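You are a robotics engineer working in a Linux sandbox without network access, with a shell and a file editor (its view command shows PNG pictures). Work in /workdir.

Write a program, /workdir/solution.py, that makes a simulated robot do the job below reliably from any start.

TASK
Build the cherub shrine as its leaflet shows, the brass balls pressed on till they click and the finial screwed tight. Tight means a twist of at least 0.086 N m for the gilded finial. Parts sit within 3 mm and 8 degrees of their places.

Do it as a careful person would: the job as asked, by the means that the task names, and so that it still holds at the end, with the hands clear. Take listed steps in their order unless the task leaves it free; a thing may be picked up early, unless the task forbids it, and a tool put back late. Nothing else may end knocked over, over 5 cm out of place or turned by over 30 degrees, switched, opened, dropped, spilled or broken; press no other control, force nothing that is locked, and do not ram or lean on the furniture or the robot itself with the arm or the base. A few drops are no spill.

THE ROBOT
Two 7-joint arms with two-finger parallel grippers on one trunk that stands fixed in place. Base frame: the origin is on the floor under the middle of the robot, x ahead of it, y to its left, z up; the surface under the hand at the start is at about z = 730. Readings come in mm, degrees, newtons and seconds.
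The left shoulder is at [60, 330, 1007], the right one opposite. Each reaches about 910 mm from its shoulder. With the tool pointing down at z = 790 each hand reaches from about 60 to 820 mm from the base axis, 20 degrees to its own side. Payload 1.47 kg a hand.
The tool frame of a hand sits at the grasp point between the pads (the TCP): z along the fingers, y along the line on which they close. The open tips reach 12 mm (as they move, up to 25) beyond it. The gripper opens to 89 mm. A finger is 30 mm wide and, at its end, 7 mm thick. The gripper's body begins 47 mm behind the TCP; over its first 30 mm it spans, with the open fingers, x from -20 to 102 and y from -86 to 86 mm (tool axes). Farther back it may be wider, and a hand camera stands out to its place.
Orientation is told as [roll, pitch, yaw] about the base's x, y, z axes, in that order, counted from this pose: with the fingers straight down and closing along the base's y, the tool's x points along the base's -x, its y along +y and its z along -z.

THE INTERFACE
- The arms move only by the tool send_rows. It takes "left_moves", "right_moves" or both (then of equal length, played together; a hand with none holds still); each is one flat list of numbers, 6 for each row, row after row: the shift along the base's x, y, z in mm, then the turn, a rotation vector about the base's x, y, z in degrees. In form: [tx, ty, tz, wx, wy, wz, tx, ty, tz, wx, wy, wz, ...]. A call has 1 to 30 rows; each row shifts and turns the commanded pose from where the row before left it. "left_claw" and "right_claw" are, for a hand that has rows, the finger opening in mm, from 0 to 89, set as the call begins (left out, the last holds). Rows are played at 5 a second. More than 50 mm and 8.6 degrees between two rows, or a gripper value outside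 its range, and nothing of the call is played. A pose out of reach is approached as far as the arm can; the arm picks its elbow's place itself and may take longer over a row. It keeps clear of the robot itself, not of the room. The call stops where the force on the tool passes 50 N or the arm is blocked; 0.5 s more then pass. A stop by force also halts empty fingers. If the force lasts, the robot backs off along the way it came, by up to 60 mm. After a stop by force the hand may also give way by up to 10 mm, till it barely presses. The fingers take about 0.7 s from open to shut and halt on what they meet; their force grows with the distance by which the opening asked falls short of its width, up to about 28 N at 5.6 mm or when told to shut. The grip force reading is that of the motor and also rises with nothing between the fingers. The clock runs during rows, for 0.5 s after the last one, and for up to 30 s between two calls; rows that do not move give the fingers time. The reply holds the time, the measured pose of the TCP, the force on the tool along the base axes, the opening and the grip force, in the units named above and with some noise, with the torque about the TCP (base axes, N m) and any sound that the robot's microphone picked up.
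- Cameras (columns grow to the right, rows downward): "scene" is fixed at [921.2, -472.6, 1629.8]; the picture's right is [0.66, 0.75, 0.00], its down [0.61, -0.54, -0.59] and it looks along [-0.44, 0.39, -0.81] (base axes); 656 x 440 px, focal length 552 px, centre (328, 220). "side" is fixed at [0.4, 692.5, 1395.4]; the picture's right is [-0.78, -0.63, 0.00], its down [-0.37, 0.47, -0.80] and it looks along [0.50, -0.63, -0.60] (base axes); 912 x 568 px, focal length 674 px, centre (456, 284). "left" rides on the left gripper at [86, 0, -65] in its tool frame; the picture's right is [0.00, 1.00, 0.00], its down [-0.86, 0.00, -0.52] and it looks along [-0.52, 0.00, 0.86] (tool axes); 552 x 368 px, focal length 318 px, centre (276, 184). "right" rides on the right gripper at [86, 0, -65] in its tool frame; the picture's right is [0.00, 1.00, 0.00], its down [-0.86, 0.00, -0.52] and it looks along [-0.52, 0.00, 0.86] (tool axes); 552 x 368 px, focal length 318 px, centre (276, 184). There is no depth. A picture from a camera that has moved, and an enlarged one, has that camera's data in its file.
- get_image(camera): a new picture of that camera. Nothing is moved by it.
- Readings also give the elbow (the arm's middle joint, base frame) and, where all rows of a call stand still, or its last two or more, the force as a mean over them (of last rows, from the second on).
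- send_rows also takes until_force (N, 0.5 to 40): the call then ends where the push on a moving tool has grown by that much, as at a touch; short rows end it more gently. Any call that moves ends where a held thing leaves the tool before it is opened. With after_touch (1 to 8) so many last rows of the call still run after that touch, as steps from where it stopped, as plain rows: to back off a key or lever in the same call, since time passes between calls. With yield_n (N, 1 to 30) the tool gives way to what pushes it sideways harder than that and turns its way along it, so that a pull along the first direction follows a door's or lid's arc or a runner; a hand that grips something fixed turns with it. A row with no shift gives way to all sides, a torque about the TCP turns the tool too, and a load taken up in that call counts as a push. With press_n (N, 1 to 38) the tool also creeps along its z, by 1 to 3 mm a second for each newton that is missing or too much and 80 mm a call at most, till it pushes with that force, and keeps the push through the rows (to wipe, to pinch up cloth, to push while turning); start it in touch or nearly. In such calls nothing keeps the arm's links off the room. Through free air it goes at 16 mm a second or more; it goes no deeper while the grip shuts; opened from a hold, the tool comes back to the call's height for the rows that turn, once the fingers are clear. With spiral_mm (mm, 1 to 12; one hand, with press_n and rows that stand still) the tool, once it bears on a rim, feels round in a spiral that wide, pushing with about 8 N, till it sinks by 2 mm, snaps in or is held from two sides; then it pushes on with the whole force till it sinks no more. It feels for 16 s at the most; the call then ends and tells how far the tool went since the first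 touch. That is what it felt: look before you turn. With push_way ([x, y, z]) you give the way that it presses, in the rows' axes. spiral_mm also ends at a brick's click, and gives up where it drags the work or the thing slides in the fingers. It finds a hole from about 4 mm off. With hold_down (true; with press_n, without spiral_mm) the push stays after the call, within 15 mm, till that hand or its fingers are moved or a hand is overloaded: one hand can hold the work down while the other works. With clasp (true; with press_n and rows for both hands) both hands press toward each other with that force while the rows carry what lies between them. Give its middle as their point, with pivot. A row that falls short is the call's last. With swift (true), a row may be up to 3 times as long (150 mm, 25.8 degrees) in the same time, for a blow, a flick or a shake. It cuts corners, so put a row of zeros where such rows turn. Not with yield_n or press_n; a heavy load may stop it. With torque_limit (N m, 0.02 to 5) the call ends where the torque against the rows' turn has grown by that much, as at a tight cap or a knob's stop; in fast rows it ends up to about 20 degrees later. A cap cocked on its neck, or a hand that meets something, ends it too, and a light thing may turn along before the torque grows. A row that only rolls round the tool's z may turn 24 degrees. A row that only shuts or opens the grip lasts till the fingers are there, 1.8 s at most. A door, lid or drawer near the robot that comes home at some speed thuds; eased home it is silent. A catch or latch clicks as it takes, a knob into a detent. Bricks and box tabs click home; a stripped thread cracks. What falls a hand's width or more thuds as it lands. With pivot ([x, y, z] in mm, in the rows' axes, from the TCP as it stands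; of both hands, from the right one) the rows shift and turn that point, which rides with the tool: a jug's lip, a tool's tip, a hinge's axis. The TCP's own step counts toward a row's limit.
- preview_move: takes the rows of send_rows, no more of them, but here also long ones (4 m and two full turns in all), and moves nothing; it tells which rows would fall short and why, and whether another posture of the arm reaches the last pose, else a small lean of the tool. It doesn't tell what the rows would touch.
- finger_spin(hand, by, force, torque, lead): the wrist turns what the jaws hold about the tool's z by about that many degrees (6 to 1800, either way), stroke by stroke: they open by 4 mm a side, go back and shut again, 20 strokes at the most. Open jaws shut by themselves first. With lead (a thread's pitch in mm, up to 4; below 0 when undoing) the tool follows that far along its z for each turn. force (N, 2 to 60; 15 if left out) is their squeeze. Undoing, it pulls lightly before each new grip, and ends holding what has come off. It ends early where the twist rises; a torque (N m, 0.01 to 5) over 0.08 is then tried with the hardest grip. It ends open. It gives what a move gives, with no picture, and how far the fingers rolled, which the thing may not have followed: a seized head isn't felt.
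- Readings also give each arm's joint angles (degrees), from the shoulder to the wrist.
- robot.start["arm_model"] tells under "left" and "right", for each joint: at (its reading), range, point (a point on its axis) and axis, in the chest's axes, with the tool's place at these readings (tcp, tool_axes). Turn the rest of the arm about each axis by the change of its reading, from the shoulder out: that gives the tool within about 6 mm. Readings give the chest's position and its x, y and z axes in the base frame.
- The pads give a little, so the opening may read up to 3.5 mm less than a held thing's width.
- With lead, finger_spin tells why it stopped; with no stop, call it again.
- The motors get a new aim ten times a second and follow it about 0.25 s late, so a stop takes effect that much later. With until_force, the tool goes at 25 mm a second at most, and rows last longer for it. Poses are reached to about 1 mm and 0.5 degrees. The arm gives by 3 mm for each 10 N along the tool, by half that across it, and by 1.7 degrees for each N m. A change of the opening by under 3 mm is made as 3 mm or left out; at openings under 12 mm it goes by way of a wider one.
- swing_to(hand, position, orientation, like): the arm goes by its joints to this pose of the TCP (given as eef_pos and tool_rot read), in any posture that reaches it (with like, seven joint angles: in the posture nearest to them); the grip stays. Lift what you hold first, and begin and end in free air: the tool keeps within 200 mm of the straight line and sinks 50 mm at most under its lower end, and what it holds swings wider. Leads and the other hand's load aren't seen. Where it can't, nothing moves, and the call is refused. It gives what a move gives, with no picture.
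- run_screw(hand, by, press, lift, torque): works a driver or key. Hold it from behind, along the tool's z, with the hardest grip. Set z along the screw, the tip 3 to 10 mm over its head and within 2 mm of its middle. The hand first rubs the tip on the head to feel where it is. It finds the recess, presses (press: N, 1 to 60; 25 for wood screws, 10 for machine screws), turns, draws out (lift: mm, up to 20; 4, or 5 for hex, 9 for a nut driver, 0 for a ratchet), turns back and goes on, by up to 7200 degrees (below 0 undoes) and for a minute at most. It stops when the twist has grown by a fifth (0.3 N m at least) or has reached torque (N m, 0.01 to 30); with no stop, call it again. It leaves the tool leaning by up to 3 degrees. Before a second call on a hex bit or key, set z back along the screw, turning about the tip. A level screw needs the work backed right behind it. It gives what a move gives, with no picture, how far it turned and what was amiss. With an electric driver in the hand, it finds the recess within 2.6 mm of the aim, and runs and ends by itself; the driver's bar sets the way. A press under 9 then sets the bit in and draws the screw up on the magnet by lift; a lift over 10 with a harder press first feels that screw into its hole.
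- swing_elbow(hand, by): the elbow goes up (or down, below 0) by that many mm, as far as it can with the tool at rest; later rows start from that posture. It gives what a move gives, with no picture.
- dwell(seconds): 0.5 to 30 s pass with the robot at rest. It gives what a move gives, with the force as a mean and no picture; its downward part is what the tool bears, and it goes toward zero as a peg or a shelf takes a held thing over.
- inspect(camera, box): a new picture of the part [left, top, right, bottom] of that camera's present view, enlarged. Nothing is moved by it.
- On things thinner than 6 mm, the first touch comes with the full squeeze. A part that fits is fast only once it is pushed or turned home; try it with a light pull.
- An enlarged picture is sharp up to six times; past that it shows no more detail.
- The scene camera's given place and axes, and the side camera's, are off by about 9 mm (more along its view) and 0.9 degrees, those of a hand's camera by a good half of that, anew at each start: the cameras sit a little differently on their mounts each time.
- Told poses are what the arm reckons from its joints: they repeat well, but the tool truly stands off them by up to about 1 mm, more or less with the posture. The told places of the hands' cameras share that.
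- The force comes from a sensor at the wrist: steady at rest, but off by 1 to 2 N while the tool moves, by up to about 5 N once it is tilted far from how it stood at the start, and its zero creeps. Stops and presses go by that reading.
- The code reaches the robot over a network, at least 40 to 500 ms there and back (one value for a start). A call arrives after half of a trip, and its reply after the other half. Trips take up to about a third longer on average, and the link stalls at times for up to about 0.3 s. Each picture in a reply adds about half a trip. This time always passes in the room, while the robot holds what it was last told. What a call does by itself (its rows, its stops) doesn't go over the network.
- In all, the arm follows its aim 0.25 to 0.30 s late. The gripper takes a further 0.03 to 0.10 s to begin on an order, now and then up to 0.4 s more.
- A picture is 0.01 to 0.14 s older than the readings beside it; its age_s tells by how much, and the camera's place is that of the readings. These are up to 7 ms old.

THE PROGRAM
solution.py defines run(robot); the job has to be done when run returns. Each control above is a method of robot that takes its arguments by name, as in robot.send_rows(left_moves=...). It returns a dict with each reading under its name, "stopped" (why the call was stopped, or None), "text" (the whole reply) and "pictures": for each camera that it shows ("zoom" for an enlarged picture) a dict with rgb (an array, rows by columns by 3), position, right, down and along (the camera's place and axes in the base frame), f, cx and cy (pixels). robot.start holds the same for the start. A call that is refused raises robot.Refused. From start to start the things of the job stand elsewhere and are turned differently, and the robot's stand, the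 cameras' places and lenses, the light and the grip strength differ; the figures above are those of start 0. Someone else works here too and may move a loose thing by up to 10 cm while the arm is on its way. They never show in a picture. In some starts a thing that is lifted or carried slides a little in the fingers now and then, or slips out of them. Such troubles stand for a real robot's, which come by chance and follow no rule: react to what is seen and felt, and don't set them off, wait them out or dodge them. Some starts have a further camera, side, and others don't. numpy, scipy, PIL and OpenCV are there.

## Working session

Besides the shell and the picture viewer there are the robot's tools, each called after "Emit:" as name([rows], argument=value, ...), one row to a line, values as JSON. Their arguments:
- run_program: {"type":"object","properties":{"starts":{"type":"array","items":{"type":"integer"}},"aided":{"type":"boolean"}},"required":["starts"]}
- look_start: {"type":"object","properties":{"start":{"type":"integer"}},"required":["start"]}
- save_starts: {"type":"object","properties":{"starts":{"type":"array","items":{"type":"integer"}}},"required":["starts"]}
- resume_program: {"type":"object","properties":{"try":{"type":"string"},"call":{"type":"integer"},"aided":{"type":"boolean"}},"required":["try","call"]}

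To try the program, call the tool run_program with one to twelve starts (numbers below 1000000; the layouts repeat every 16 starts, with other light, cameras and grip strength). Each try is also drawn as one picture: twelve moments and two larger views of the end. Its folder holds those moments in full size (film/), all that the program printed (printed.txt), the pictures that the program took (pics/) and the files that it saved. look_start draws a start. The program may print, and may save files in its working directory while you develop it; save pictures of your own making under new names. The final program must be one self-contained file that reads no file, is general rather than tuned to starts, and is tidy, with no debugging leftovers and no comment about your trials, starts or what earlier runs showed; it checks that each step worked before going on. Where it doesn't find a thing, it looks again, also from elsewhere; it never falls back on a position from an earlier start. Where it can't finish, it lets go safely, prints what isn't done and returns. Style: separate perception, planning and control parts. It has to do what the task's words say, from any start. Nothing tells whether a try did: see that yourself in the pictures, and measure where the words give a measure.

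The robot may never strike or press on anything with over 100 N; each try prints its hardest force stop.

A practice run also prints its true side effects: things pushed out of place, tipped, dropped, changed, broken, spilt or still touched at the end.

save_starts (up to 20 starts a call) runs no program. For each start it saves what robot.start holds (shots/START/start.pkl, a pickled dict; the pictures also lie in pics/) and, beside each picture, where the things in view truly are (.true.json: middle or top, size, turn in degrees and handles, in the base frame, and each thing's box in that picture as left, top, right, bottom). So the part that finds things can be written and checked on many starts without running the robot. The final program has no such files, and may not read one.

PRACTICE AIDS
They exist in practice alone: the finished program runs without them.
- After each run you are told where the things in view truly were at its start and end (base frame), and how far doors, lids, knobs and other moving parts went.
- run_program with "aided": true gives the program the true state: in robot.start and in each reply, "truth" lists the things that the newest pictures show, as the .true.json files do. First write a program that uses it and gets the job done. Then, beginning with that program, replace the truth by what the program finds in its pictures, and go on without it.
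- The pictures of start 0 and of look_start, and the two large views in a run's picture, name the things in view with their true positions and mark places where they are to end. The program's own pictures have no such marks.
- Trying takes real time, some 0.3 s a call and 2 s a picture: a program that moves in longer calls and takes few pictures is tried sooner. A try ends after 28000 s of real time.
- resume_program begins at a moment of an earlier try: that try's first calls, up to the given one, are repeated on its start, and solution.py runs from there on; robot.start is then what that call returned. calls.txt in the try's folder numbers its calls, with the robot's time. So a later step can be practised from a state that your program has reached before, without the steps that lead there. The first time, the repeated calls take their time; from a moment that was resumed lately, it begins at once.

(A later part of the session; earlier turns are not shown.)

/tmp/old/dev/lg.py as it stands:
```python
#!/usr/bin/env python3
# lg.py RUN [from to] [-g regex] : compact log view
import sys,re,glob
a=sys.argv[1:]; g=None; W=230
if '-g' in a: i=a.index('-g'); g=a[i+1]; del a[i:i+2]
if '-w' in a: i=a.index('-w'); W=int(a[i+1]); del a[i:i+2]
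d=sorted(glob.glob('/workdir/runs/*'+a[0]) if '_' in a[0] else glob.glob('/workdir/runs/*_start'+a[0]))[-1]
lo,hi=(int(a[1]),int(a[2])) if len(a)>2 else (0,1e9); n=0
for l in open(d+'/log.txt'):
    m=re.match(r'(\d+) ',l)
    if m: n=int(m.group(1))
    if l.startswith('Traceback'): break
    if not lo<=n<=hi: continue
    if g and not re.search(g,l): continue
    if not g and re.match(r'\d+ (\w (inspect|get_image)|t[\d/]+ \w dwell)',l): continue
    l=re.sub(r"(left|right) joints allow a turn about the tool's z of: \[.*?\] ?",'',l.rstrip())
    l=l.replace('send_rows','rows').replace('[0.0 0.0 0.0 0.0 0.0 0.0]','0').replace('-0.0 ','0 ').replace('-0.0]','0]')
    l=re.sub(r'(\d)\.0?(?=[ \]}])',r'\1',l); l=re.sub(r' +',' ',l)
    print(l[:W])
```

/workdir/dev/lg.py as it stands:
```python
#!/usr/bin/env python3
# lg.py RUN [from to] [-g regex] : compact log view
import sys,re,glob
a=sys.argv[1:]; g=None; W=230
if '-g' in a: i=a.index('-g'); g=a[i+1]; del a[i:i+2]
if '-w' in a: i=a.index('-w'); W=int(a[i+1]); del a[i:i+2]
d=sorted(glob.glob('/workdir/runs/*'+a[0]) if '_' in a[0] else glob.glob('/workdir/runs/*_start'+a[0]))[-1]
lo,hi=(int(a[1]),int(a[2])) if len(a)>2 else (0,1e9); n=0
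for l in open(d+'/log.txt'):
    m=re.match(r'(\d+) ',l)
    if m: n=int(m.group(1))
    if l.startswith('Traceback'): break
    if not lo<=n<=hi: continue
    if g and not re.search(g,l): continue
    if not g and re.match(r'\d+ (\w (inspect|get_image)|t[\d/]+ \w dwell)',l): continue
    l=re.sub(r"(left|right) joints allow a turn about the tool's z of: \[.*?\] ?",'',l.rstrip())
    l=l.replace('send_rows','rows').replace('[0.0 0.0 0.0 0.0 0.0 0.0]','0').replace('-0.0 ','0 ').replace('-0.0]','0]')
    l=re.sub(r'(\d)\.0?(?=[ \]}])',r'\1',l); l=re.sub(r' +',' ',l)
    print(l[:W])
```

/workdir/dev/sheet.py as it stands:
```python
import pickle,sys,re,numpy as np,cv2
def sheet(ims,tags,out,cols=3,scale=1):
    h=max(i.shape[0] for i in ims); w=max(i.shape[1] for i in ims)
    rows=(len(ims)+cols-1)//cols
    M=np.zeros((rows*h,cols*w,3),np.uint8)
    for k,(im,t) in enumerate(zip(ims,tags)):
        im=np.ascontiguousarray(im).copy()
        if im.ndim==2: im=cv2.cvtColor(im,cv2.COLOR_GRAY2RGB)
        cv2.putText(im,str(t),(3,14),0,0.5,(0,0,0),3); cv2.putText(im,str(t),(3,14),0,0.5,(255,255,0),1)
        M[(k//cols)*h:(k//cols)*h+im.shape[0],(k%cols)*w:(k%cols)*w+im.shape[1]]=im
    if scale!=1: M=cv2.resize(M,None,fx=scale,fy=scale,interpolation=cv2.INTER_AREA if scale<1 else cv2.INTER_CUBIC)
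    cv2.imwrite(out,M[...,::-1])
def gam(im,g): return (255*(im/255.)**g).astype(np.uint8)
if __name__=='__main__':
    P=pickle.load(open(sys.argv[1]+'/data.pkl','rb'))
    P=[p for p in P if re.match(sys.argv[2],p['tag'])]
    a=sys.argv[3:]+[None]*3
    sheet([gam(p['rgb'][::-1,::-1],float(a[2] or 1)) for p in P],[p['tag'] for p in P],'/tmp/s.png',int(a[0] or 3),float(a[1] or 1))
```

```bash
cd /workdir; cat src/75_look.py; cat src/40_scene.py | sed -n 85,240p
```

```text
# ---------------------------------------------------------------------------
# Control: getting about and looking for things
# ---------------------------------------------------------------------------

QUARTERS = [(left, top, left + 288, top + 192) for top in (0, 176) for left in (0, 264)]
ROUND_THE_BOARD = [(-110, 120), (-110, 360), (130, 360), (110, 120),
                   (110, -120), (110, -330), (-110, -330), (-110, -120)]
ROUND_THE_TABLE = [(0, -240), (-100, -480), (130, -480), (200, -220), (0, 0), (-150, 0),
                   (200, 0), (200, 240), (0, 240), (0, 420)]
SURVEY_DISTANCES = (400, 330, 470)


class Workplace:
    """The two hands and what they know of the scene. One hand works at a time while the other rests.

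    `studied` are the parts that have been seen from close by, and `strayed` are the kinds
    of which a part may lie anyhow.
    """

    def __init__(self, robot):
        link = Link(robot)
        self.hands = {hand.arm: hand for hand in (Hand(link, "left"), Hand(link, "right"))}
        self.scene, self.vain_hunts, self.studied, self.strayed = None, 0, set(), set()

    def obstacles(self, hand):
        """What is in a hand's way. While a large part is missing, that could stand anywhere."""
        unknown = [Body(HEADROOM, self.scene.board.pose)] if self.missing(LARGE) else []
        return self.scene.bodies() + unknown + robot_bodies(hand.arm, self.hands)

    def other(self, hand):
        return next(other for other in self.hands.values() if other is not hand)

    def travel(self, hand, goal):
        other, bodies = self.other(hand), self.obstacles(hand)
        if not other.resting:
            bodies += [other.arm.body(other.reading("joint angles")), *([other.part] if other.held else [])]
        poses = route(hand.arm, hand.reading("joint angles"), goal, load_balls(hand.gap, hand.held), bodies)
        if poses is None:
            hand.arm.shun(goal)
            raise NoWay(f"the {hand.side} arm has no clear way")
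        for pose in poses:
            hand.swing(pose)

    def park(self, hand):
        if not hand.resting:
            self.travel(hand, hand.arm.rest)

    def go(self, hand, goal):
        self.park(self.other(hand))
        if length(hand.way_to(goal)) > 2:
            self.travel(hand, goal)
            hand.settle()

    def get_ready(self):
        """Calibrates the cameras on the fingers and finds the bench."""
        ahead, down = [], []
        for hand in self.hands.values():
            hand.swing(shift(400, 170 * hand.arm.outward, 1180) @ DOWN @ turn(y=-40))
        for hand in self.hands.values():
            shots = []
            for gap, box in ((60, (96, 128, 456, 368)), (25, (141, 188, 411, 368))):
                hand.set_gap(gap)
                shots.append((hand.view(box), hand.gap))
            hand.mount = camera_mount(shots)
            ahead.append(hand.view())
        for x, y, z in ((330, 170, 1180), (380, 260, 1230), (300, 120, 1250)):
            for hand in self.hands.values():
                hand.slide(shift(x, y * hand.arm.outward, z) @ DOWN, claw=15)
                hand.settle()
                down.append(hand.view())
                hand.cast = down[-1].cast = colour_cast(down[-1])
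            self.scene = find_bench(down, ahead)
            if self.scene:
                return
        raise Setback("the board and the leaflet aren't in sight")

    def look_at(self, point, distance, earlier=(), apart=0):
        """Points a free hand's camera at a point, from further off if need be, and gives that hand or None."""
        free = [hand for hand in self.hands.values() if not hand.held]
        for further in (0, 60, 130):
            options = [viewpoint(hand.arm, hand.reading("joint angles"), point, distance + further,
                                 self.obstacles(hand), earlier, apart) for hand in free]
            hand, (cost, tool) = min(zip(free, options), key=lambda pair: pair[1][0] + 3 * pair[0].resting)
            if np.isfinite(cost):
                self.go(hand, tool)
                return hand
        return None

    def look_round(self, point, distance, detail=None):
        """Views of a point from three sides. Those of a `detail` are enlarged and further apart."""
        views = []
        for gap in (85, 50, 15):
            if hand := self.look_at(point, distance, [view.eye for view in views], 60 if detail else 30):
                hand.set_gap(15 if detail else gap)  # So the fingers don't always hide the same places.
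                views.append(hand.close_up(detail.corners) if detail else hand.view())
        return views

    def study(self, thing):
        """Makes sure how a loose part lies. If it isn't there, it is forgotten."""
        views = self.look_round(thing.middle, 150 + 1.5 * thing.shape.radius, thing)
        self.scene.loose.remove(thing)
        if seen := self.scene.identify(thing, views, least=0.46 - 0.06 * self.vain_hunts):
            seen.keep_front(thing)
            self.scene.loose.append(seen)
            self.studied.add(seen)
        return seen

    def show(self, hand):
        """The other hand's view of the part in a hand, told in the holder's frame."""
        other = self.other(hand)
        holding, looking = showing(hand.arm, hand.reading("joint angles"), hand.held)
        self.go(hand, holding)
        other.set_gap(70)
        self.travel(other, looking)
        other.settle()
        view = other.close_up(np.r_[hand.part.corners, [transform(hand.tool, -20 * UP)]])
        return view.from_tool(inverse(hand.tool) @ view.pose)

    def survey(self, stations, distance):
        views = []
        for station in stations:
            if hand := self.look_at(transform(self.scene.board.pose, (*station, 0)), distance):
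                views += map(hand.view, QUARTERS)
        for view in views:
            view.doubt = 0.6
        self.scene.take_stock(views, self.scene.board.middle, 800)

    def search(self, thing, radius):
        """Forgets a thing and looks closely at what lies round its place."""
        scene = self.scene
        if thing in scene.loose:
            scene.loose.remove(thing)
        centre, known = np.r_[thing.middle[:2], LEVELS[1] + 0.5 * thing.shape.radius], list(scene.loose)
        views = self.look_round(centre, 170 + 0.8 * radius + 1.5 * thing.shape.radius)
        scene.take_stock(views, centre, radius)
        for found in [part for part in scene.loose if part.kind in self.strayed and part not in known]:
            self.study(found)
        for kind in self.missing(self.strayed):
            if found := find_fallen(kind, views, scene, centre, radius, least=0.1):
                scene.loose.append(found)
                self.study(found)
        for found in scene.loose:
            found.keep_front(thing)

    def surplus(self):
        return self.scene.surplus([hand.held for hand in self.hands.values() if hand.held])

    def missing(self, kinds):
        surplus = self.surplus()
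        return [kind for kind in kinds if surplus[kind] < 0]

    def review(self):
        """While parts are missing, looks closely at what may have been mistaken or passed over."""
        visited = []
        while -self.surplus() and len(visited) < 7:
            surplus = self.surplus()
            colours = {kind.colour for kind in -surplus}
            large = self.missing(LARGE)
            suspects = [thing for thing in self.scene.loose if thing.support < (0.7 if surplus[thing.kind] > 0 else 0.36)]
            suspects.sort(key=lambda thing: thing.support)
            suspects[2:2] = [doubt for doubt in self.scene.doubts
                             if doubt.kind.colour in colours or large and doubt.kind in LARGE][:3]
            suspects = [thing for thing in suspects if all(length(thing.middle - place) > 25 for place in visited)]
            if not suspects:
                break
            visited.append(suspects[0].middle)
            self.search(suspects[0], 50)

    def find_again(self, thing):
        """Finds a thing that has been moved or dropped."""
        if thing.kind is not PLINTH:
            self.strayed.add(thing.kind)
            self.search(thing, 170)
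            self.review()
        elif not any(self.scene.find_shrine(self.look_round(thing.middle, distance)) for distance in (400, 480)):
            raise Setback("the shrine is nowhere to be seen", thing)

    def hunt(self, kind):
        """Goes over the table till a part of a kind is known."""
        def is_known():
            return any(thing.kind is kind for thing in (*self.scene.loose, *self.scene.shrine[:1]))

        for stations in (ROUND_THE_BOARD, ROUND_THE_TABLE):
            self.survey(stations, SURVEY_DISTANCES[self.vain_hunts])
            self.review()
            if not -self.surplus():
                break
        for station in ROUND_THE_TABLE:
            if not is_known() and kind is not PLINTH:
                self.strayed.add(kind)
                self.search(Thing(kind.shape, self.scene.board.pose @ shift(*station), kind), 170)
        if not is_known():
            self.vain_hunts += 1
            raise Setback(f"no {kind.name} is to be seen")
        self.vain_hunts = 0
class Scene:
    """The bench, the loose parts, and the shrine: its plinth and the parts seated so far.

    `doubts` are places where something was seen but not recognised.
    """

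    def __init__(self, board, leaflet):
        self.board, self.leaflet = board, leaflet
        self.table, self.stands, self.wall = (Body(shape, board.pose) for shape in (TABLE, STANDS, WALL))
        self.loose, self.shrine, self.doubts = [], [], []

    def bodies(self, without=()):
        bodies = (self.table, self.board, self.stands, self.wall, self.leaflet, *self.shrine, *self.loose)
        return [body for body in bodies if body not in without]

    def hiders(self, without=()):
        return self.bodies((self.table, self.wall, *without))

    def room(self, tool, balls, further=()):
        """How near balls that ride on the tool come to the scene's bodies and any further ones."""
        return clearance(carried_balls(tool[None], balls), [*self.bodies(), *further], 25)[0]

    def seat(self, step, like=None):
        """The step's part as it is to sit on the shrine; a round one is turned `like` a given part."""
        host = step.host if step.host < len(self.shrine) else 0
        pose = self.shrine[host].pose @ inverse(STEPS[host].seat) @ step.seat
        if like and step.kind.round:
            pose = pose @ turn(z=yaw_of(like.pose) - yaw_of(pose))
        return Thing(step.kind.shape, pose, step.kind)

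    def target(self, step):
        """The step's part as it is to be let go."""
        seat = self.seat(step)
        return seat.at(shift(z=step.drop) @ seat.pose)

    def sunk(self, thing):
        """How far a part has to be lifted before it is free to move sideways."""
        seats = [self.seat(step) for step in STEPS[len(self.shrine):] if step.kind is thing.kind]
        at_seat = any(length((seat.middle - thing.middle)[:2]) < 10 for seat in seats)
        return thing.kind.engagement if at_seat else STAND_DEPTH

    def at_the_brink(self):
        """The round parts that lie on the board where they might roll off it."""
        return [thing for thing in self.loose if thing.kind.round and not thing.upright
                and thing.middle[2] > LEVELS[1] + 5
                and (abs(transform(inverse(self.board.pose), thing.middle)) > BOARD.shape.high - 15)[:2].any()]

    def surplus(self, held=()):
        """For each kind, how many more of it are known than the steps to come need."""
        counts = Counter(thing.kind for thing in (*self.loose, *held))
        counts.subtract(step.kind for step in STEPS[len(self.shrine):])
        return counts

    def move_host(self, host, pose):
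        """Gives a part of the shrine a new pose and takes along what it carries."""
        motion = pose @ inverse(self.shrine[host].pose)
        self.shrine = [part.at(motion @ part.pose) if host in (0, number, STEPS[number].host) else part
                       for number, part in enumerate(self.shrine)]

    def follow_host(self, host, views, reaches):
        """Fits a part of the shrine anew and tells whether it is there."""
        thing = self.shrine[host]
        best = best_borne(fit(thing, views, [reach, reach, 0, 0, 0, reach / 2], reach, self.hiders([thing]), count=500)
                          for reach in reaches)
        if best.support > 0.3:
            self.move_host(host, best.pose)
        return best.support > 0.3

    def glance_at(self, seat, view):
        """A part as it sits, if one view leaves no doubt that it is in its seat."""
        result = fit(seat, [view], [1, 1, 0, 0, 0, 1], 1.5, self.hiders())
        part = seat.at(result.pose)
        return part if result.support > 0.45 and length(part.middle - seat.middle) < 2 else None

    def examine(self, seat, views):
        """A part as views from several sides show it, in its seat or stuck above it."""
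        hiders, engagement = self.hiders(), seat.kind.engagement
        home, *stuck = (fit(seat.at(shift(z=share * engagement) @ seat.pose), views, [reach] * 6, reach, hiders)
                        for share, reach in ((0, 1.5), (0, 4), (0.5, 4), (1, 4)))
        stuck = [result for result in stuck if seat.at(result.pose).middle[2] > seat.middle[2] - 1]
        best = max([home, *stuck], key=lambda result: result.support + 0.08 * (result is home))
        return replace(seat, pose=best.pose, support=best.support)

    def find_shrine(self, views):
        """Finds the shrine again after it has been moved and tells whether that worked."""
        plinth = self.shrine[0]
        whole = Kind("shrine", "gilded", joined([part.at(inverse(plinth.pose) @ part.pose) for part in self.shrine]))
        carving = Carving(views, [self.leaflet, *self.loose], plinth.middle[:2] - 260, plinth.middle[:2] + 260, 4)
        proposed = proposals(carving, whole, LEVELS[1:], lambda points: length(points - plinth.middle) < 150,
                             yaw_of(plinth.pose) + np.arange(-48, 49, 6), least=0.2)
        proposed.append((0.4, Thing(whole.shape, plinth.pose, whole)))
        found = find(proposed, views, self.hiders(self.shrine), 5, most=1)
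        if found:
            self.move_host(0, found[0].pose)
        return bool(found)

    def at_rest(self, thing):
        """A freely fitted part, levelled if it nearly lies level, and brought into touch with the scene."""
        for rest in {STANDING, UPENDED, *thing.kind.rests}:
            top = turn(*rest)[2, :3]
            if thing.kind.round:
                top[:2] = length(top[:2]) * unit(thing.pose[2, :2])
            righting = turn_onto(thing.pose[:3, :3] @ top, UP)
            if length(righting) < min(np.degrees(2 / thing.shape.radius), 5):
                thing = thing.at(turned(thing.pose, righting, thing.middle))
        marks = thing.marks

        def misfit(lift):
            gaps = np.array([body.distance(marks + lift * UP, 10).min() for body in self.bodies()])
            return max(gaps.min(), 0) - gaps[gaps < 0].sum() + 0.5 * abs(lift)

        return thing.at(shift(z=min(np.arange(-3, 3.1, 0.25), key=misfit)) @ thing.pose)

    def identify(self, thing, views, least):
        """A roughly known part as close views from several sides show it; None if they give it too little support."""
        seen = find_fallen(thing.kind, views, self, thing.middle, 20, least=0.2)
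        if thing.kind in (BALL, CANDLE):
            seen, _ = recognise((seen or thing).look_alikes(), views, self.hiders(), 3)
        return seen if seen and seen.support > least else None

    def is_gone(self, thing, views):
        hiders = self.hiders([thing])
        _, result = recognise([thing], best_views(thing, views, hiders, 3), hiders, 2)
        return result.extent > 4 * thing.shape.radius and result.support < 0.22

    def take_stock(self, views, centre, radius):
        """Within a radius of a point: forgets the loose parts that are gone and finds those not yet known."""
        def within(points):
            return length((points - centre)[..., :2]) < radius

        def allowed(points):
            return (within(points) & (distance_to(floors, points - 2 * UP) < 4) & (self.wall.distance(points) > 40)
                    & (distance_to(self.hiders([self.stands]), points + 4 * UP) > -2.5))

        self.loose = [thing for thing in self.loose if not (within(thing.middle) and self.is_gone(thing, views))]
        self.doubts = [doubt for doubt in self.doubts if not within(doubt.middle)]
        for kind, pose in IN_STANDS:
            guess = Thing(kind.shape, self.board.pose @ pose, kind)
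            if within(guess.middle) and self.surplus()[kind] < 0 and not any(map(guess.is_like, self.loose)):
                self.loose += find([(0.38, guess)], views, self.hiders(), 4)
        floors = [self.table, self.board, *[part for part in (*self.shrine, *self.loose) if part.kind in FLOORS]]
        levels = LEVELS + tuple(part.pose[2, 3] + height for part in floors[2:] for height in FLOORS[part.kind])
        low, high = self.table.bounds
        low, high = np.maximum(low - 80, centre - radius - 120)[:2], np.minimum(high + 80, centre + radius + 120)[:2]
        for kinds, cell, turns in ((LARGE, 4, 10), (SMALL, 2, 20)):
            surplus = self.surplus()
            kinds = [kind for kind in kinds if surplus[kind] < 0 or kind.colour == "brass" and kind in surplus]
            carving = Carving(views, [self.leaflet, *self.shrine, *self.loose], low, high, cell)
            proposed = [pair for kind in kinds
                        for pair in proposals(carving, kind, levels, allowed, range(0, 360, turns))]
            self.loose += find(proposed, views, self.hiders(), 1.25 * cell, rejected=self.doubts)
        self.doubts = [doubt for doubt in self.doubts if self.table.distance(doubt.middle[None] - 200 * UP)[0] < -40]
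        plinths = [thing for thing in self.loose if thing.kind is PLINTH]
        if plinths:
            self.shrine = [best_borne(plinths)]
            self.loose = [thing for thing in self.loose if thing not in plinths]
```

```bash
cd /workdir/dev; cat pk.py | head -40; python3 lg.py 053_start107 915 1272 -w 170 -g 'MOVE|>>|CK|STOCK' | head -90
```

```text
# pk.py RUN kindregex : pecks' foot places (seat frame of the last round), tool poses from the log
from lib import *
import re
def pecks(run,pat):
    out=[];tool=None;ck=None
    for l in open(rundir(run)+'/log.txt'):
        m=re.search(r'-> \[(.*?)\] \[(.*?)\] F\[(.*?)\]',l)
        if m:
            p,r,F=[np.array(x.split(),float) for x in m.groups()]; tool=shift(*p)@turn(z=r[2])@turn(y=r[1])@turn(x=r[0])@DOWN
            t=re.search(r'T\[(.*?)\]',l); T=np.array(t.group(1).split(),float) if t else None; n=l.split()[0]
        m=re.match(r'CK (\d+) insert',l)
        if m: ck=int(m.group(1))
        if l.startswith('>> peck') and re.search(pat,l): out.append((ck,n,tool,F,T,' IN ' in l))
    return out
if __name__=='__main__':
  for run in sys.argv[2:]:
    P=pecks(run,sys.argv[1]); print(run)
    for i,(ck,n,tool,F,T,ok) in enumerate(P):
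        last=next((q[0] for q in P[i:] if q[5]),ck)
        b,h,st,near=ldf(run,'%04d_insert'%last,'ck')
        M=inverse(b.scene.seat(st).pose)@tool@h.held.pose
        R=b.scene.seat(st).pose[:3,:3]
        print(ck,n,'IN ' if ok else 'rim',vec(M)[:3],vec(M)[3:] if not st.kind.round else '','F',F@R,'T',T@R if T is not None else '')
CK 917 insert
>> peck medallion rim [ 0.6 -0.06 -10.1 -0.12 0.17 -0.35]
>> peck medallion rim [ 2.1 -0.56 -9.6 -0.12 0.17 0.15]
>> peck medallion rim [ 0.7 0.04 -10.1 -0.02 -0.03 -0.12]
>> peck medallion rim [ 2.3 0.54 -9.4 -0.12 0.17 0.05]
>> peck medallion rim [ -0.3 0.44 -10.3 0.07 -0.23 0.1 ]
>> peck medallion rim [ 2 -0.26 -7.8 -0.12 0.17 0.15]
>> peck medallion rim [ -1.2 0.74 -10.4 -0.02 -0.03 -0.12]
>> peck medallion rim [ 1 0.04 -9.5 -0.02 -0.03 -0.12]
>> peck medallion rim [ 1.8 -0.56 -7.7 0.27 0.07 0.05]
>> peck medallion rim [ 3.2 5.44 -3.9 0.37 0.57 0.18]
>> Step 20: the medallion doesn't go into its seat.
CK 973 recover
CK 974 do medallion
CK 974 seat medallion
CK 982 insert
>> peck medallion rim [ -0.59 0.17 -11.25 -0.03 -0.08 -0.13]
>> peck medallion rim [ 4.01 0.27 -6.55 -0.03 -0.08 -0.13]
>> peck medallion rim [ -2.09 1.07 -11.55 0.16 0.62 -0.16]
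>> peck medallion rim [ 3.11 -0.83 -6.15 -0.03 -0.08 0.37]
>> peck medallion rim [ -0.79 0.07 -11.15 -0.03 -0.08 -0.13]
>> peck medallion rim [ 2.21 0.77 -10.55 0.25 0.12 0.18]
>> peck medallion rim [ 2.71 -0.53 -6.15 -0.21 -0.18 0.19]
>> peck medallion rim [ -0.69 1.87 -11.25 0.25 0.12 -0.32]
>> peck medallion rim [ 2.31 -0.03 -10.05 -0.03 0.22 -0.13]
>> peck medallion IN [ 6.41 -1.83 -2.65 0.9 0.43 -1.46]
CK 1027 do medallion
CK 1027 check_seat medallion
>> Step 20: the medallion hasn't gone home.
CK 1041 recover
CK 1041 do medallion
MOVE right medallion [420, 100, 769] up1 s0.47 -> [419 98 775] cost 15.1 w 56 lean 17 15.0
CK 1053 seat medallion
CK 1065 insert
>> peck medallion rim [ 0.04 0.11 -7.2 0.05 -0.18 -0.04]
>> peck medallion rim [-1.86 -0.79 -7.3 -0.25 0.31 -0.12]
>> peck medallion rim [ 0.04 -0.89 -7.3 -0.25 0.31 -0.02]
>> peck medallion rim [-2.66 1.01 -5.1 0.14 0.32 0.39]
>> peck medallion rim [-1.36 -1.79 -6.4 -0.14 -0.19 -0.39]
>> peck medallion rim [-0.46 1.11 -7.1 0.34 0.02 0.14]
>> peck medallion rim [-3.86 -0.39 -5.8 -0.05 0.21 -0.17]
>> peck medallion rim [ 0.24 -1.49 -7.1 0.15 -0.08 0.09]
>> peck medallion rim [-1.66 1.81 -6.5 -0.05 0.11 -0.27]
>> peck medallion IN [ 4.54 3.81 1.3 -0.54 0.19 -1 ]
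CK 1124 do medallion
CK 1124 check_seat medallion
>> Step 20: the medallion isn't in its seat.
CK 1138 recover
CK 1151 stock
STOCK 7.3s {'medallion': 1} plinth [473, 98, 777] up1 s0.79; medallion [447, 134, 784] up1 s0.35; medallion [449, 79, 784] up1 s0.36
CK 1163 fallen
>> fallen r20 medallion [435, 118, 788] up0.3 s0.15
CK 1174 fallen
>> fallen r20 medallion [444, 75, 789] up-0.8 s0.22
CK 1174 fallen
>> fallen r170 medallion [401, 96, 759] up-0.7 s0.55
CK 1184 fallen
>> fallen r20 medallion [401, 96, 759] up-0.7 s0.58
CK 1184 do medallion
MOVE left medallion [401, 96, 759] up-0.7 s0.58 -> [ 430 0 1080] cost 467.8 w 35.8 lean 13 60.0
CK 1207 do medallion
CK 1207 seat medallion
CK 1249 insert
>> peck medallion rim [-0.07 -0.23 -7.73 0.01 0.01 0.16]
>> peck medallion rim [-1.07 -0.83 -8.03 0.01 0.01 0.16]
>> peck medallion rim [-1.47 -1.03 -8.23 -0.18 -0.09 -0.08]
>> peck medallion IN [-0.27 -0.13 0.47 0.2 0.22 -0.1 ]
>> The shrine is built.
```

```bash
cd /workdir/dev; for s in 98 99 100 101 102 103 104 105 106 107 108 109; do echo -n "$s: "; grep -h "peck timer" ../runs/053_start$s/log.txt | cut -c20-80 | tr '\n' ';'; echo; done; python3 lg.py 053_start104 490 512 -w 220
```

```text
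98: IN [ 1.1  -1.94  0.16 -0.08 -0.03  0.13];
99: IN [ 0.76 -1.36 -0.52  0.11 -0.33 -0.24];
100: IN [-1.24 -1.8   0.16  0.23  0.04 -0.11];
101: IN [ 1.68  1.03  0.56  0.03 -0.07 -0.25];
102: IN [ 1.28 -1.61 -0.14 -0.02  0.27 -0.05];
103: IN [ 1.15 -1.93 -0.21  0.1  -0.06  0.19];
104: IN [ 0.88 -1.64 -0.39 -0.    0.05 -0.08];
105: IN [ 1.15 -1.73  0.53 -0.1   0.17 -0.08];
106: IN [ 0.53 -1.47 -1.96 -0.24  0.22  0.31];
107: rim [ 1.08 -2.77 -8.32  0.39  0.12  0.2 ];rim [ 0.98  2.23 -8.82 -0.31  0.03 -0.  ];IN [ 0.71 -2.55 -1.49 -0.28  0.28  0.1 ];
108: IN [ 1.98  0.79  0.16 -0.1   0.14 -0.2 ];
109: IN [ 1.62  0.59  0.3  -0.06  0.06  0.03];
490 t886/1868 l rows {moves: 3x[-0.2 -0.5 -20.9 0.1 -0.1 0]} -> [420.3 164.2 811.1] [0 -7.6 15] F[0.4 0 -0.1] g22.1 stops so far: 1, the hardest at 50 N
 FIT 0492_191_fit_held_cup sup 0.76 ext 135 moved [ 0.08 0.04 -0.01 -0.07 0.16 0.01]
 FIT 0492_192_<genexpr>_plinth sup 0.58 ext 1403 moved [ 0.78 0.36 0 0 0 -0.12]
CK 492 insert
493 t889/1871 l rows {moves: 2x[0.5 0.4 -6 0 -0.3 0]} -> [420.8 164.7 804.7] [0.2 -8.1 15] F[0.7 -0.1 -0.1] g22.1 stops so far: 1, the hardest at 50 N
494 t892/1878 l rows {until_force: 7 moves: 12x[0 0 -11.2 0 0 0]} -> [420.7 164.2 795.3] [0.1 -8 15] F[0 0.6 2.8] g22.1 stops so far: 1, the hardest at 50 N
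>> peck cup IN [ 0.11 0.39 -0.28 -0.2 0.03 -0.01]
495 t893/1881 l rows {moves: 2x0 claw: 33} -> [420.8 164.3 794.4] [0.1 -8 15] F[0.7 -0.2 0.5] g32.7 stops so far: 1, the hardest at 50 N
496 t895/1883 l rows {moves: 6x[-9.4 -2.6 69.3 0 0 0]} -> [411.4 162 863.6] [0.1 -8.1 15] F[0.6 -0.2 0.1] g32.7 stops so far: 1, the hardest at 50 N
 FIT 0497_193_glance_at_cup sup 0.72 ext 230 moved [ 0.23 -0.14 0 0 -0 -0.02]
CK 497 do cup
MOVE left cup [337, -301, 741] up0.1 s0.35 -> [419 -78 753] cost 39.6 w 22 lean 2 59.0
498 t904/1897 l swing_to -> [354.3 104.8 893.7] [0.1 -8.2 15] F[-0.1 -0.3 0.3] g32.7 stops so far: 1, the hardest at 50 N
499 t907/1900 l swing_to -> [336.9 -309.8 828.1] [0 -2.6 88.2] F[0.7 -0.8 0.7] g32.7 stops so far: 1, the hardest at 50 N
 FIT 0501_194_pick_cup sup 0.73 ext 223 moved [ 0.15 -0.07 0.4 5.44 0.7 0.21]
 FIT 0501_195_pick_cup sup 0.38 ext 209 moved [ 0.05 -0.05 0.17 1.64 0.76 0.37]
502 t909/1904 l rows {moves: 2x[-6.4 10.2 -21.1 5.2 -0.2 0.2]} -> [330.1 -299.6 806.3] [-0.1 -7.2 88.1] F[0.4 -0.6 0.2] g32.7 stops so far: 1, the hardest at 50 N
503 t912/1907 l rows {until_force: 6 moves: 14x[7 -8.7 -49.3 0.6 0.1 0.2]} -> [335.4 -305.1 773.6] [0.1 -8 88.1] F[0.3 -0.4 -0.2] g32.7 left hand out of reach, approached as far as the arm can: row 10 (row 10: the arm is
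>> Step 17: the left hand was held up.
CK 503 recover
504 t913/1908 l rows {moves: 2x0 claw: 40.7} -> [335.3 -305 773.4] [0.1 -8 88.1] F[0.4 -0.5 0] g40.9 stops so far: 1, the hardest at 50 N
505 t915/1910 l rows {moves: 6x[-8.3 10.2 69.3 0 0 0]} -> [326.8 -295.2 843.1] [0.1 -8 88] F[0.5 -0.1 0.1] g40.9 stops so far: 1, the hardest at 50 N
506 t917/1911 l swing_to -> [357.1 -266.1 980.4] [-0.2 30.9 59.8] F[-0.8 -0.2 -0.2] g40.9 stops so far: 1, the hardest at 50 N
508 t920/1913 l rows {moves: 2x0 claw: 85} -> [357.4 -266.2 979.9] [0.1 31.3 60] F[-0.3 -0.3 -0.7] g84.8 stops so far: 1, the hardest at 50 N
510 t922/1915 l swing_to -> [433.5 -188.6 929.5] [14.6 59.8 70.6] F[-0.9 -0.7 -1] g84.8 stops so far: 1, the hardest at 50 N
512 t924/1917 l rows {moves: 2x0 claw: 50} -> [434.6 -187.9 929.5] [14.6 59.6 70.6] F[-0.8 -0.4 -1] g50.2 stops so far: 1, the hardest at 50 N
```

```bash
cd /workdir/dev; python3 lg.py 053_start107 880 935 -w 190 | cut -c1-190 | head -75; ls ../runs/053_start107/fits | grep -E "^09[01]" 
```

```text
 FIT 0880_309_pick_candle sup 0.53 ext 98 moved [ 0.79 0.3 0.16 -0 -0 0.33]
 FIT 0880_310_pick_candle sup 0.47 ext 116 moved [ 0.98 0.25 -0.62 -0 0 -0.95]
881 t1492/2682 l rows {moves: 2x[-1.8 -0.4 -20.2 0 0.2 0.1]} -> [590.3 43.7 835.2] [0.2 -7.8 -165.1] F[1 -0.5 -1.3] g24.8
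882 t1496/2685 l rows {until_force: 6 moves: 14x[-6.2 -1.3 -49.3 0.3 -0.2 0.1]} -> [584 42.3 785.7] [-0.4 -7.4 -165] F[0.8 -0.8 -0.7] g24.8
883 t1497/2689 l rows {moves: 2x0 claw: 0} -> [583.9 42.4 785.6] [-0.4 -7.4 -165] F[0.9 -0.6 -0.9] g13.7
884 t1499/2693 l rows {moves: 7x[0 0 44 0 0 0]} -> [584.4 42.6 830.4] [-0.4 -7.4 -165] F[1 -0.3 -1.2] g13.7
CK 884 seat candle
885 t1502/2699 l swing_to -> [586.7 -16.2 1011.6] [-0.6 -1.1 98.3] F[0.5 -0.9 -0.9] g13.7
886 t1505/2703 l swing_to -> [407.9 37.3 988.3] [0 -7.8 0] F[0.8 -0.7 -0.9] g13.7
887 t1506/2705 l swing_to -> [425.2 37.3 859.4] [0 -7.8 0.2] F[0.6 -0.8 -1] g13.7
 FIT 0889_311_<genexpr>_plinth sup 0.62 ext 1305 moved [ 1.13 0.22 -0 -0 -0 -0.03]
 FIT 0889_312_<genexpr>_plinth sup 0.61 ext 1305 moved [ 1.25 0.24 -0 -0 -0 -0.03]
 FIT 0890_313_fit_held_candle sup 0.75 ext 52 moved [-0.88 -0.04 -0.03 -0.22 1.03 0.02]
 FIT 0890_314_fit_held_candle sup 0.73 ext 52 moved [-0.93 -0.04 -0.02 -0.22 1.19 0.02]
 FIT 0890_315_fit_held_candle sup 0.75 ext 50 moved [ 0.01 -0.01 -0.75 -0.2 -0.2 0.02]
 FIT 0890_316_fit_held_candle sup 0.75 ext 51 moved [ 1.56 0.04 -1.26 -0.01 -2.12 -0 ]
 FIT 0891_317_<genexpr>_cup sup 0.66 ext 464 moved [-0.06 -0.59 0 0 -0 0.01]
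 FIT 0891_318_<genexpr>_cup sup 0.66 ext 464 moved [-0.07 -0.61 0 0 -0 -0.05]
892 t1509/2711 l rows {moves: 3x[-0.1 -0.1 -21.5 -0.2 -0.8 -0.2]} -> [425.1 37.2 837.6] [-0.1 -8.3 -0.4] F[1 -0.5 -1.1] g13.7
 FIT 0894_319_fit_held_candle sup 0.81 ext 27 moved [-0.03 -0.06 -0.01 -0.12 0.02 -0.01]
 FIT 0894_320_<genexpr>_cup sup 0.68 ext 626 moved [ 0.08 -0.2 0 0 -0 0 ]
CK 894 insert
895 t1512/2715 l rows {moves: 1x[0.3 -0.2 -5.8 -0.1 -0.2 0.3]} -> [425.1 36.9 832.1] [-0.2 -8.3 0.2] F[1.1 -0.5 -1.1] g13.7
896 t1515/2726 l rows {until_force: 7 moves: 14x[0 0 -16.8 0 0 0]} -> [426.1 37 816.4] [-0.2 -8.3 0.2] F[-0.1 0.3 3] g13.7
>> peck candle IN [-0.91 -0.04 0.39 -0.14 -0.25 -0.17]
897 t1516/2731 l rows {moves: 1x[-0.2 0.1 1.1 0 0 0]} -> [425.6 36.6 816.3] [-0.2 -8.4 0.2] F[1.5 -0.1 1.3] g13.7
898 t1517/2736 l rows {moves: 2x0 claw: 25} -> [424.9 37.7 815] [-0.4 -8.5 0.2] F[1 -0.7 -1] g24.4
899 t1519/2737 l rows {moves: 6x[-10.3 0.5 69.2 0 0 0]} -> [414.3 37.4 885] [-0.4 -8.5 0.2] F[1.1 -0.7 -1.3] g24.4
 FIT 0900_321_glance_at_candle sup 0.79 ext 72 moved [-0.26 -0.23 0 0 0 0.3 ]
CK 900 do medallion
MOVE left medallion [491, -189, 764] up1 s0.70 -> [424 103 775] cost 8.7 w 56 lean 15 15.0
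901 t1521/2740 l swing_to -> [469.9 -189.4 848.4] [-0.1 -15 0.2] F[1 -0.6 -1.1] g24.4
903 t1524/2743 l rows {moves: 2x0 claw: 67} -> [469.7 -188.4 848.4] [-0.1 -15 0.2] F[1.1 -0.7 -1.1] g66.5
 FIT 0904_322_pick_medallion sup 0.66 ext 446 moved [ 0.1 -0.66 0.24 -0 -0 -0.36]
905 t1525/2744 l rows {moves: 2x[5.3 -0.8 -18.9 0.1 0 -0.3]} -> [475.4 -189.3 829.2] [-0.1 -15 0.2] F[0.9 -0.7 -1] g66.5
906 t1528/2747 l rows {until_force: 6 moves: 13x[12.6 0.1 -48 0.1 0 -0.3]} -> [488.1 -189.8 781.1] [0.3 -14.8 -0.4] F[1.1 -0.6 -0.8] g66.5
907 t1530/2751 l rows {moves: 2x0 claw: 0} -> [487.9 -189.6 781.5] [0.3 -14.8 -0.4] F[1.1 -0.7 -0.8] g55.6
908 t1532/2754 l rows {moves: 7x[0 0 44 0 0 0]} -> [487.6 -189.5 825.6] [0.3 -14.8 -0.4] F[1.1 -0.6 -1] g55.6
CK 908 seat medallion
909 t1534/2757 l swing_to -> [385.1 -65.6 865.6] [0.3 -14.8 -0.4] F[1.2 -0.8 -0.9] g55.6
910 t1536/2760 l swing_to -> [330.3 147.9 830.7] [0.2 -15 0] F[1.1 -0.5 -1] g55.6
 FIT 0912_323_<genexpr>_plinth sup 0.58 ext 744 moved [ 0.46 0.45 0 -0 -0 0.18]
 FIT 0912_324_<genexpr>_plinth sup 0.58 ext 730 moved [ 0.58 0.72 0 -0 -0 0.23]
 FIT 0913_325_fit_held_medallion sup 0.42 ext 481 moved [-2.11 -0.25 -0.03 0.31 0.3 -0.39]
 FIT 0913_326_fit_held_medallion sup 0.42 ext 482 moved [-2.31 -0.19 -0.06 0.2 2.3 -0.26]
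 FIT 0913_327_fit_held_medallion sup 0.40 ext 479 moved [-0.01 0.06 -2.36 0.45 0.34 -0.58]
 FIT 0913_328_fit_held_medallion sup 0.42 ext 481 moved [-1.11 -0.29 1.04 0.48 0.52 -0.64]
914 t1539/2764 l swing_to -> [422.2 102.6 828.5] [0.5 -15.5 -0.1] F[0.9 -0.4 -1.2] g55.6
915 t1540/2766 l rows {moves: 3x[-0.5 0.2 -20.4 0.1 0.2 -0.2]} -> [421.4 103.1 808.2] [0.5 -15.4 -0.7] F[1.1 -0.7 -1] g55.6
 FIT 0917_329_fit_held_medallion sup 0.43 ext 187 moved [ 0.12 0.19 0.03 0.38 -0.4 -0.37]
 FIT 0917_330_<genexpr>_plinth sup 0.65 ext 955 moved [-0.15 0.09 -0 -0 -0 0.09]
CK 917 insert
918 t1542/2769 l rows {moves: 2x[0.5 -0.4 -6.3 0.6 0.5 0.2]} -> [421.8 102.4 802.2] [1.2 -15.1 -0.3] F[1 -0.6 -0.9] g55.6
919 t1544/2772 l rows {until_force: 3 moves: 13x[0 0 -13.5 0 0 0]} -> [421.3 102.4 800.3] [1.2 -15 -0.3] F[1.2 -0.7 -1.1] g55.6 T[0.11 0.14 0.03] stopped in row 4 (left hand): TOUCH
920 t1545/2774 l rows {moves: 2x[0 0 4 0 0 0]} -> [421.2 102.6 804.5] [1.2 -15.1 -0.3] F[1.1 -0.7 -1.2] g55.6
>> peck medallion rim [ 0.6 -0.06 -10.1 -0.12 0.17 -0.35]
921 t1546/2775 l rows {moves: 1x[-0.8 -0.3 -2.3 -0.1 0.2 -0.3]} -> [420.1 101.8 802.3] [1 -14.6 -0.8] F[1 -0.5 -1] g55.6
922 t1546/2776 l rows {moves: 1x[0.2 0.3 -0.1 0 -0.2 0.1]} -> [421.3 102.5 802.3] [0.9 -14.7 -0.7] F[1.1 -0.6 -1.1] g55.6
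923 t1547/2777 l rows {moves: 1x[-0.5 -0.1 -0.1 0.1 -0.1 0.1]} -> [420.3 102.1 802.2] [1.2 -15.1 -0.8] F[1.2 -0.4 -1.1] g55.6
924 t1549/2781 l rows {until_force: 3 moves: 13x[0 0 -13.5 0 0 0]} -> [420.3 102.1 799.8] [1.2 -15.1 -0.8] F[1 -0.5 -0.9] g55.6 T[0.08 0.15 0.03] stopped in row 5 (left hand): TOUCH
925 t1550/2783 l rows {moves: 2x[0 0 4 0 0 0]} -> [419.7 103.1 803.4] [1.2 -15.1 -0.8] F[1 -0.5 -1.2] g55.6
>> peck medallion rim [ 2.1 -0.56 -9.6 -0.12 0.17 0.15]
926 t1550/2784 l rows {moves: 1x[1.7 -0.4 -1.2 -0.1 0.2 0.2]} -> [422 102.4 802.3] [1 -14.6 -0.3] F[1.1 -0.6 -1] g55.6
927 t1551/2785 l rows {moves: 1x[-0.4 0.2 -0.1 0 -0.2 -0.2]} -> [421.9 102.5 802.3] [1.2 -15.1 -0.8] F[1 -0.7 -1.2] g55.6
928 t1552/2786 l rows {moves: 1x[-0.3 0.1 -0.1 -0.1 0.1 0.1]} -> [421.9 102.4 802.3] [1.2 -15.1 -0.8] F[1.1 -0.6 -1.1] g55.6
929 t1553/2787 l rows {moves: 1x[-0.3 0.2 -0.1 -0.1 0.1 0.1]} -> [421.1 102.3 802.1] [1 -14.6 -0.3] F[1.1 -0.7 -1] g55.6
930 t1554/2788 l rows {moves: 1x[0.2 0.3 0.1 0 -0.2 -0.2]} -> [421.2 103.5 802.2] [1 -14.9 -0.5] F[1 -0.6 -0.9] g55.6
931 t1555/2789 l rows {moves: 1x[0.1 -0.5 0 0 0 -0.1]} -> [421.3 102.2 802.1] [1.1 -14.9 -0.5] F[1 -0.5 -1] g55.6
932 t1555/2790 l rows {moves: 1x[0 0.3 0.1 0 0 -0.1]} -> [421.2 102.4 802.1] [1.1 -14.9 -0.5] F[0.9 -0.5 -1] g55.6
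933 t1557/2794 l rows {until_force: 3 moves: 13x[0 0 -13.4 0 0 0]} -> [421.3 102.5 800.3] [1.1 -14.9 -0.5] F[0.9 -0.6 -1] g55.6 T[0.11 0.11 0.03] stopped in row 4 (left hand): TOUCH
934 t1558/2796 l rows {moves: 2x[0 0 4 0 0 0]} -> [421.1 102.5 803.8] [1.1 -14.9 -0.5] F[0.8 -0.7 -0.9] g55.6
>> peck medallion rim [ 0.7 0.04 -10.1 -0.02 -0.03 -0.12]
935 t1559/2797 l rows {moves: 1x[-1.3 -0.3 -1.6 0 0 -0.1]} -> [420 103 802.8] [1.1 -14.9 -1] F[1.3 -0.5 -1.2] g55.6
0900_321_glance_at_candle.pkl
0900_321_glance_at_candle.png
0904_322_pick_medallion.pkl
0904_322_pick_medallion.png
0912_323_<genexpr>_plinth.pkl
0912_323_<genexpr>_plinth.png
0912_324_<genexpr>_plinth.pkl
0912_324_<genexpr>_plinth.png
0913_325_fit_held_medallion.pkl
0913_325_fit_held_medallion.png
0913_326_fit_held_medallion.pkl
0913_326_fit_held_medallion.png
0913_327_fit_held_medallion.pkl
0913_327_fit_held_medallion.png
0913_328_fit_held_medallion.pkl
0913_328_fit_held_medallion.png
0917_329_fit_held_medallion.pkl
0917_329_fit_held_medallion.png
0917_330_<genexpr>_plinth.pkl
0917_330_<genexpr>_plinth.png
```

```bash
cd /workdir/dev; grep -n "50 N" ../runs/053_start104/log.txt | head -2 | cut -c1-420; cat lib.py
```

```text
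363:247 t370/684 l send_rows {press_n: 27 push_way: [0 0 -1] yield_n: 1.5 moves: 8x[0.0 0.0 0.0 0.0 0.0 0.0]} -> [524.5 30.4 849.1] [0.0 -0.6 15.2] F[-0.9 -0.1 1.6] g0.0 T[0.1 0.05 0.0] heard: snap stops so far: 1, the hardest at 50 N stopped in row 8 (left hand): the force on the tool passed its limit at 50 N (the readings are from after the stop)
364:248 t372/694 l send_rows {press_n: 1 push_way: [0 0 -1] yield_n: 1.5 moves: 8x[0.0 0.0 0.0 0.0 0.0 0.0]} -> [524.8 30.2 849.1] [-0.1 -0.7 15.2] F[-0.4 0.1 0.9] g0.0 T[0.09 0.03 0.0] stops so far: 1, the hardest at 50 N
import glob,sys,pickle,time,os
sys.path.insert(0,'/workdir/dev')
for _f in sorted(glob.glob('/workdir/src/*.py')): exec(compile(open(_f).read(),_f,'exec'))
exec(compile(open('/workdir/dev/harness.py').read(),'harness','exec')); print=_print; ld=_load; dump=_dump; desc=_desc; ovl=_draw
from sheet import sheet,gam
np.set_printoptions(precision=2,suppress=True,linewidth=170)
def rectify(p,T,xr,yr,s,g=0.6,tick=10):
    X,Y=np.meshgrid(np.arange(xr[0],xr[1],1/s),np.arange(yr[1],yr[0],-1/s))
    W=transform(inverse(p['T'])@T,np.stack([X,Y,0*X],-1))
    uv=W[...,:2]/W[...,2:]*p['f']+[p['cx']-.5,p['cy']-.5]
    im=gam(cv2.remap(p['rgb'],uv.astype('f'),None,cv2.INTER_CUBIC),g); o=im.copy()
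    for x in range(-1000,1000,tick):
        if xr[0]<x<xr[1]:
            u=int(round((x-xr[0])*s)); o[:,u]=(255,0,0) if x==0 else (0,255,255)
            if x%(2*tick)==0: cv2.putText(im,str(x),(u-8,im.shape[0]-3),0,.35,(255,0,0),1)
        if yr[0]<x<yr[1]:
            v=int(round((yr[1]-x)*s)); o[v]=(255,0,0) if x==0 else (0,255,255)
            if x%(2*tick)==0: cv2.putText(im,str(x),(0,v+3),0,.35,(255,0,0),1)
    return cv2.addWeighted(im,.8,o,.2,0)
def told(p):
    T=np.eye(4); T[:3]=np.column_stack([p[k] for k in("right","down","along","position")]); return T
def vec(T): return np.r_[T[:3,3],turn_between(np.eye(4),T)]
def mat(x): return shift(*x[:3])@turn(*x[3:])
def load(s): return pickle.load(open(glob.glob(f'/workdir/runs/00[67]_start{s}/data.pkl')[0],'rb'))
def mkview(p,mount):
    T=told(p)@inverse(CAMERA); T[:3,3]=p['read'][p['cam']+'_eef_pos']
    v=View(p,T@mount,fingers(p['read'][p['cam']+'_finger_gap'],T)); v.tool=T; v.tag=p['tag']; v.cam=p['cam']; return v

def survey_data(s):
    M=pickle.load(open('/workdir/dev/mounts.pkl','rb')); D=load(s); V=[mkview(p,M[s,p['cam']]) for p in D['pics']]
    cast={v.cam:colour_cast(v) for v in V if v.tag=='over'}
    for v in V: v.cast=cast[v.cam]; v.doubt=.6
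    return D,V
def rundir(a): return sorted(glob.glob('/workdir/runs/*'+a if '_' in str(a) else f'/workdir/runs/*_start{a}'))[-1]
def ldf(run,pat,sub='fits'): return ld(sorted(glob.glob(f'{rundir(run)}/{sub}/*{pat}*.pkl'))[0])
def zoom(view,point,mm,bodies=(),hiders=(),g=.5,size=500):
    """crop of about mm width round a 3D point, with the bodies' edges dotted"""
    c=view.project(np.array(point,float)); k=size/(mm/view.pixel_size(np.array(point,float))); o=size/2-k*c
    im=cv2.warpAffine(gam(view.rgb,g),np.c_[k*np.eye(2),o],(size,size),flags=cv2.INTER_CUBIC)
    for b,col in zip(bodies,[(255,0,0),(0,255,0),(0,90,255),(255,255,0)]*9):
        t=Trace(b,view,[h for h in (*hiders,*bodies) if h is not b],1500)
        for u in np.round(view.project(transform(b.pose,t.points))*k+o).astype(int):
            if 0<=u[0]<size and 0<=u[1]<size: im[u[1],u[0]]=col
    return im
def show(ims,cols=3,scale=1,tags=None): sheet(ims,tags or range(len(ims)),'/tmp/s.png',cols,scale)
def trace_find():
    """print every recognise() made by find()"""
    def rec(g,v,h,r):
        t,res=_recognise(g,v,h,r); top=_sys._getframe(1).f_locals.get('top',0)
        print('   try top %.2f'%top,desc(g[0]),len(g),'views',len(v),'->',desc(t),'ext %.0f'%res.extent); return t,res
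    globals()['recognise']=rec
def truth(s):
    import json
    out={}
    for f in glob.glob(f'/workdir/shots/{s%16}/pics/*.true.json'):
        d=json.load(open(f))
        for t in (d if isinstance(d,list) else d['things']): out[str(t.get('centre'))]=t
    return list(out.values())
```

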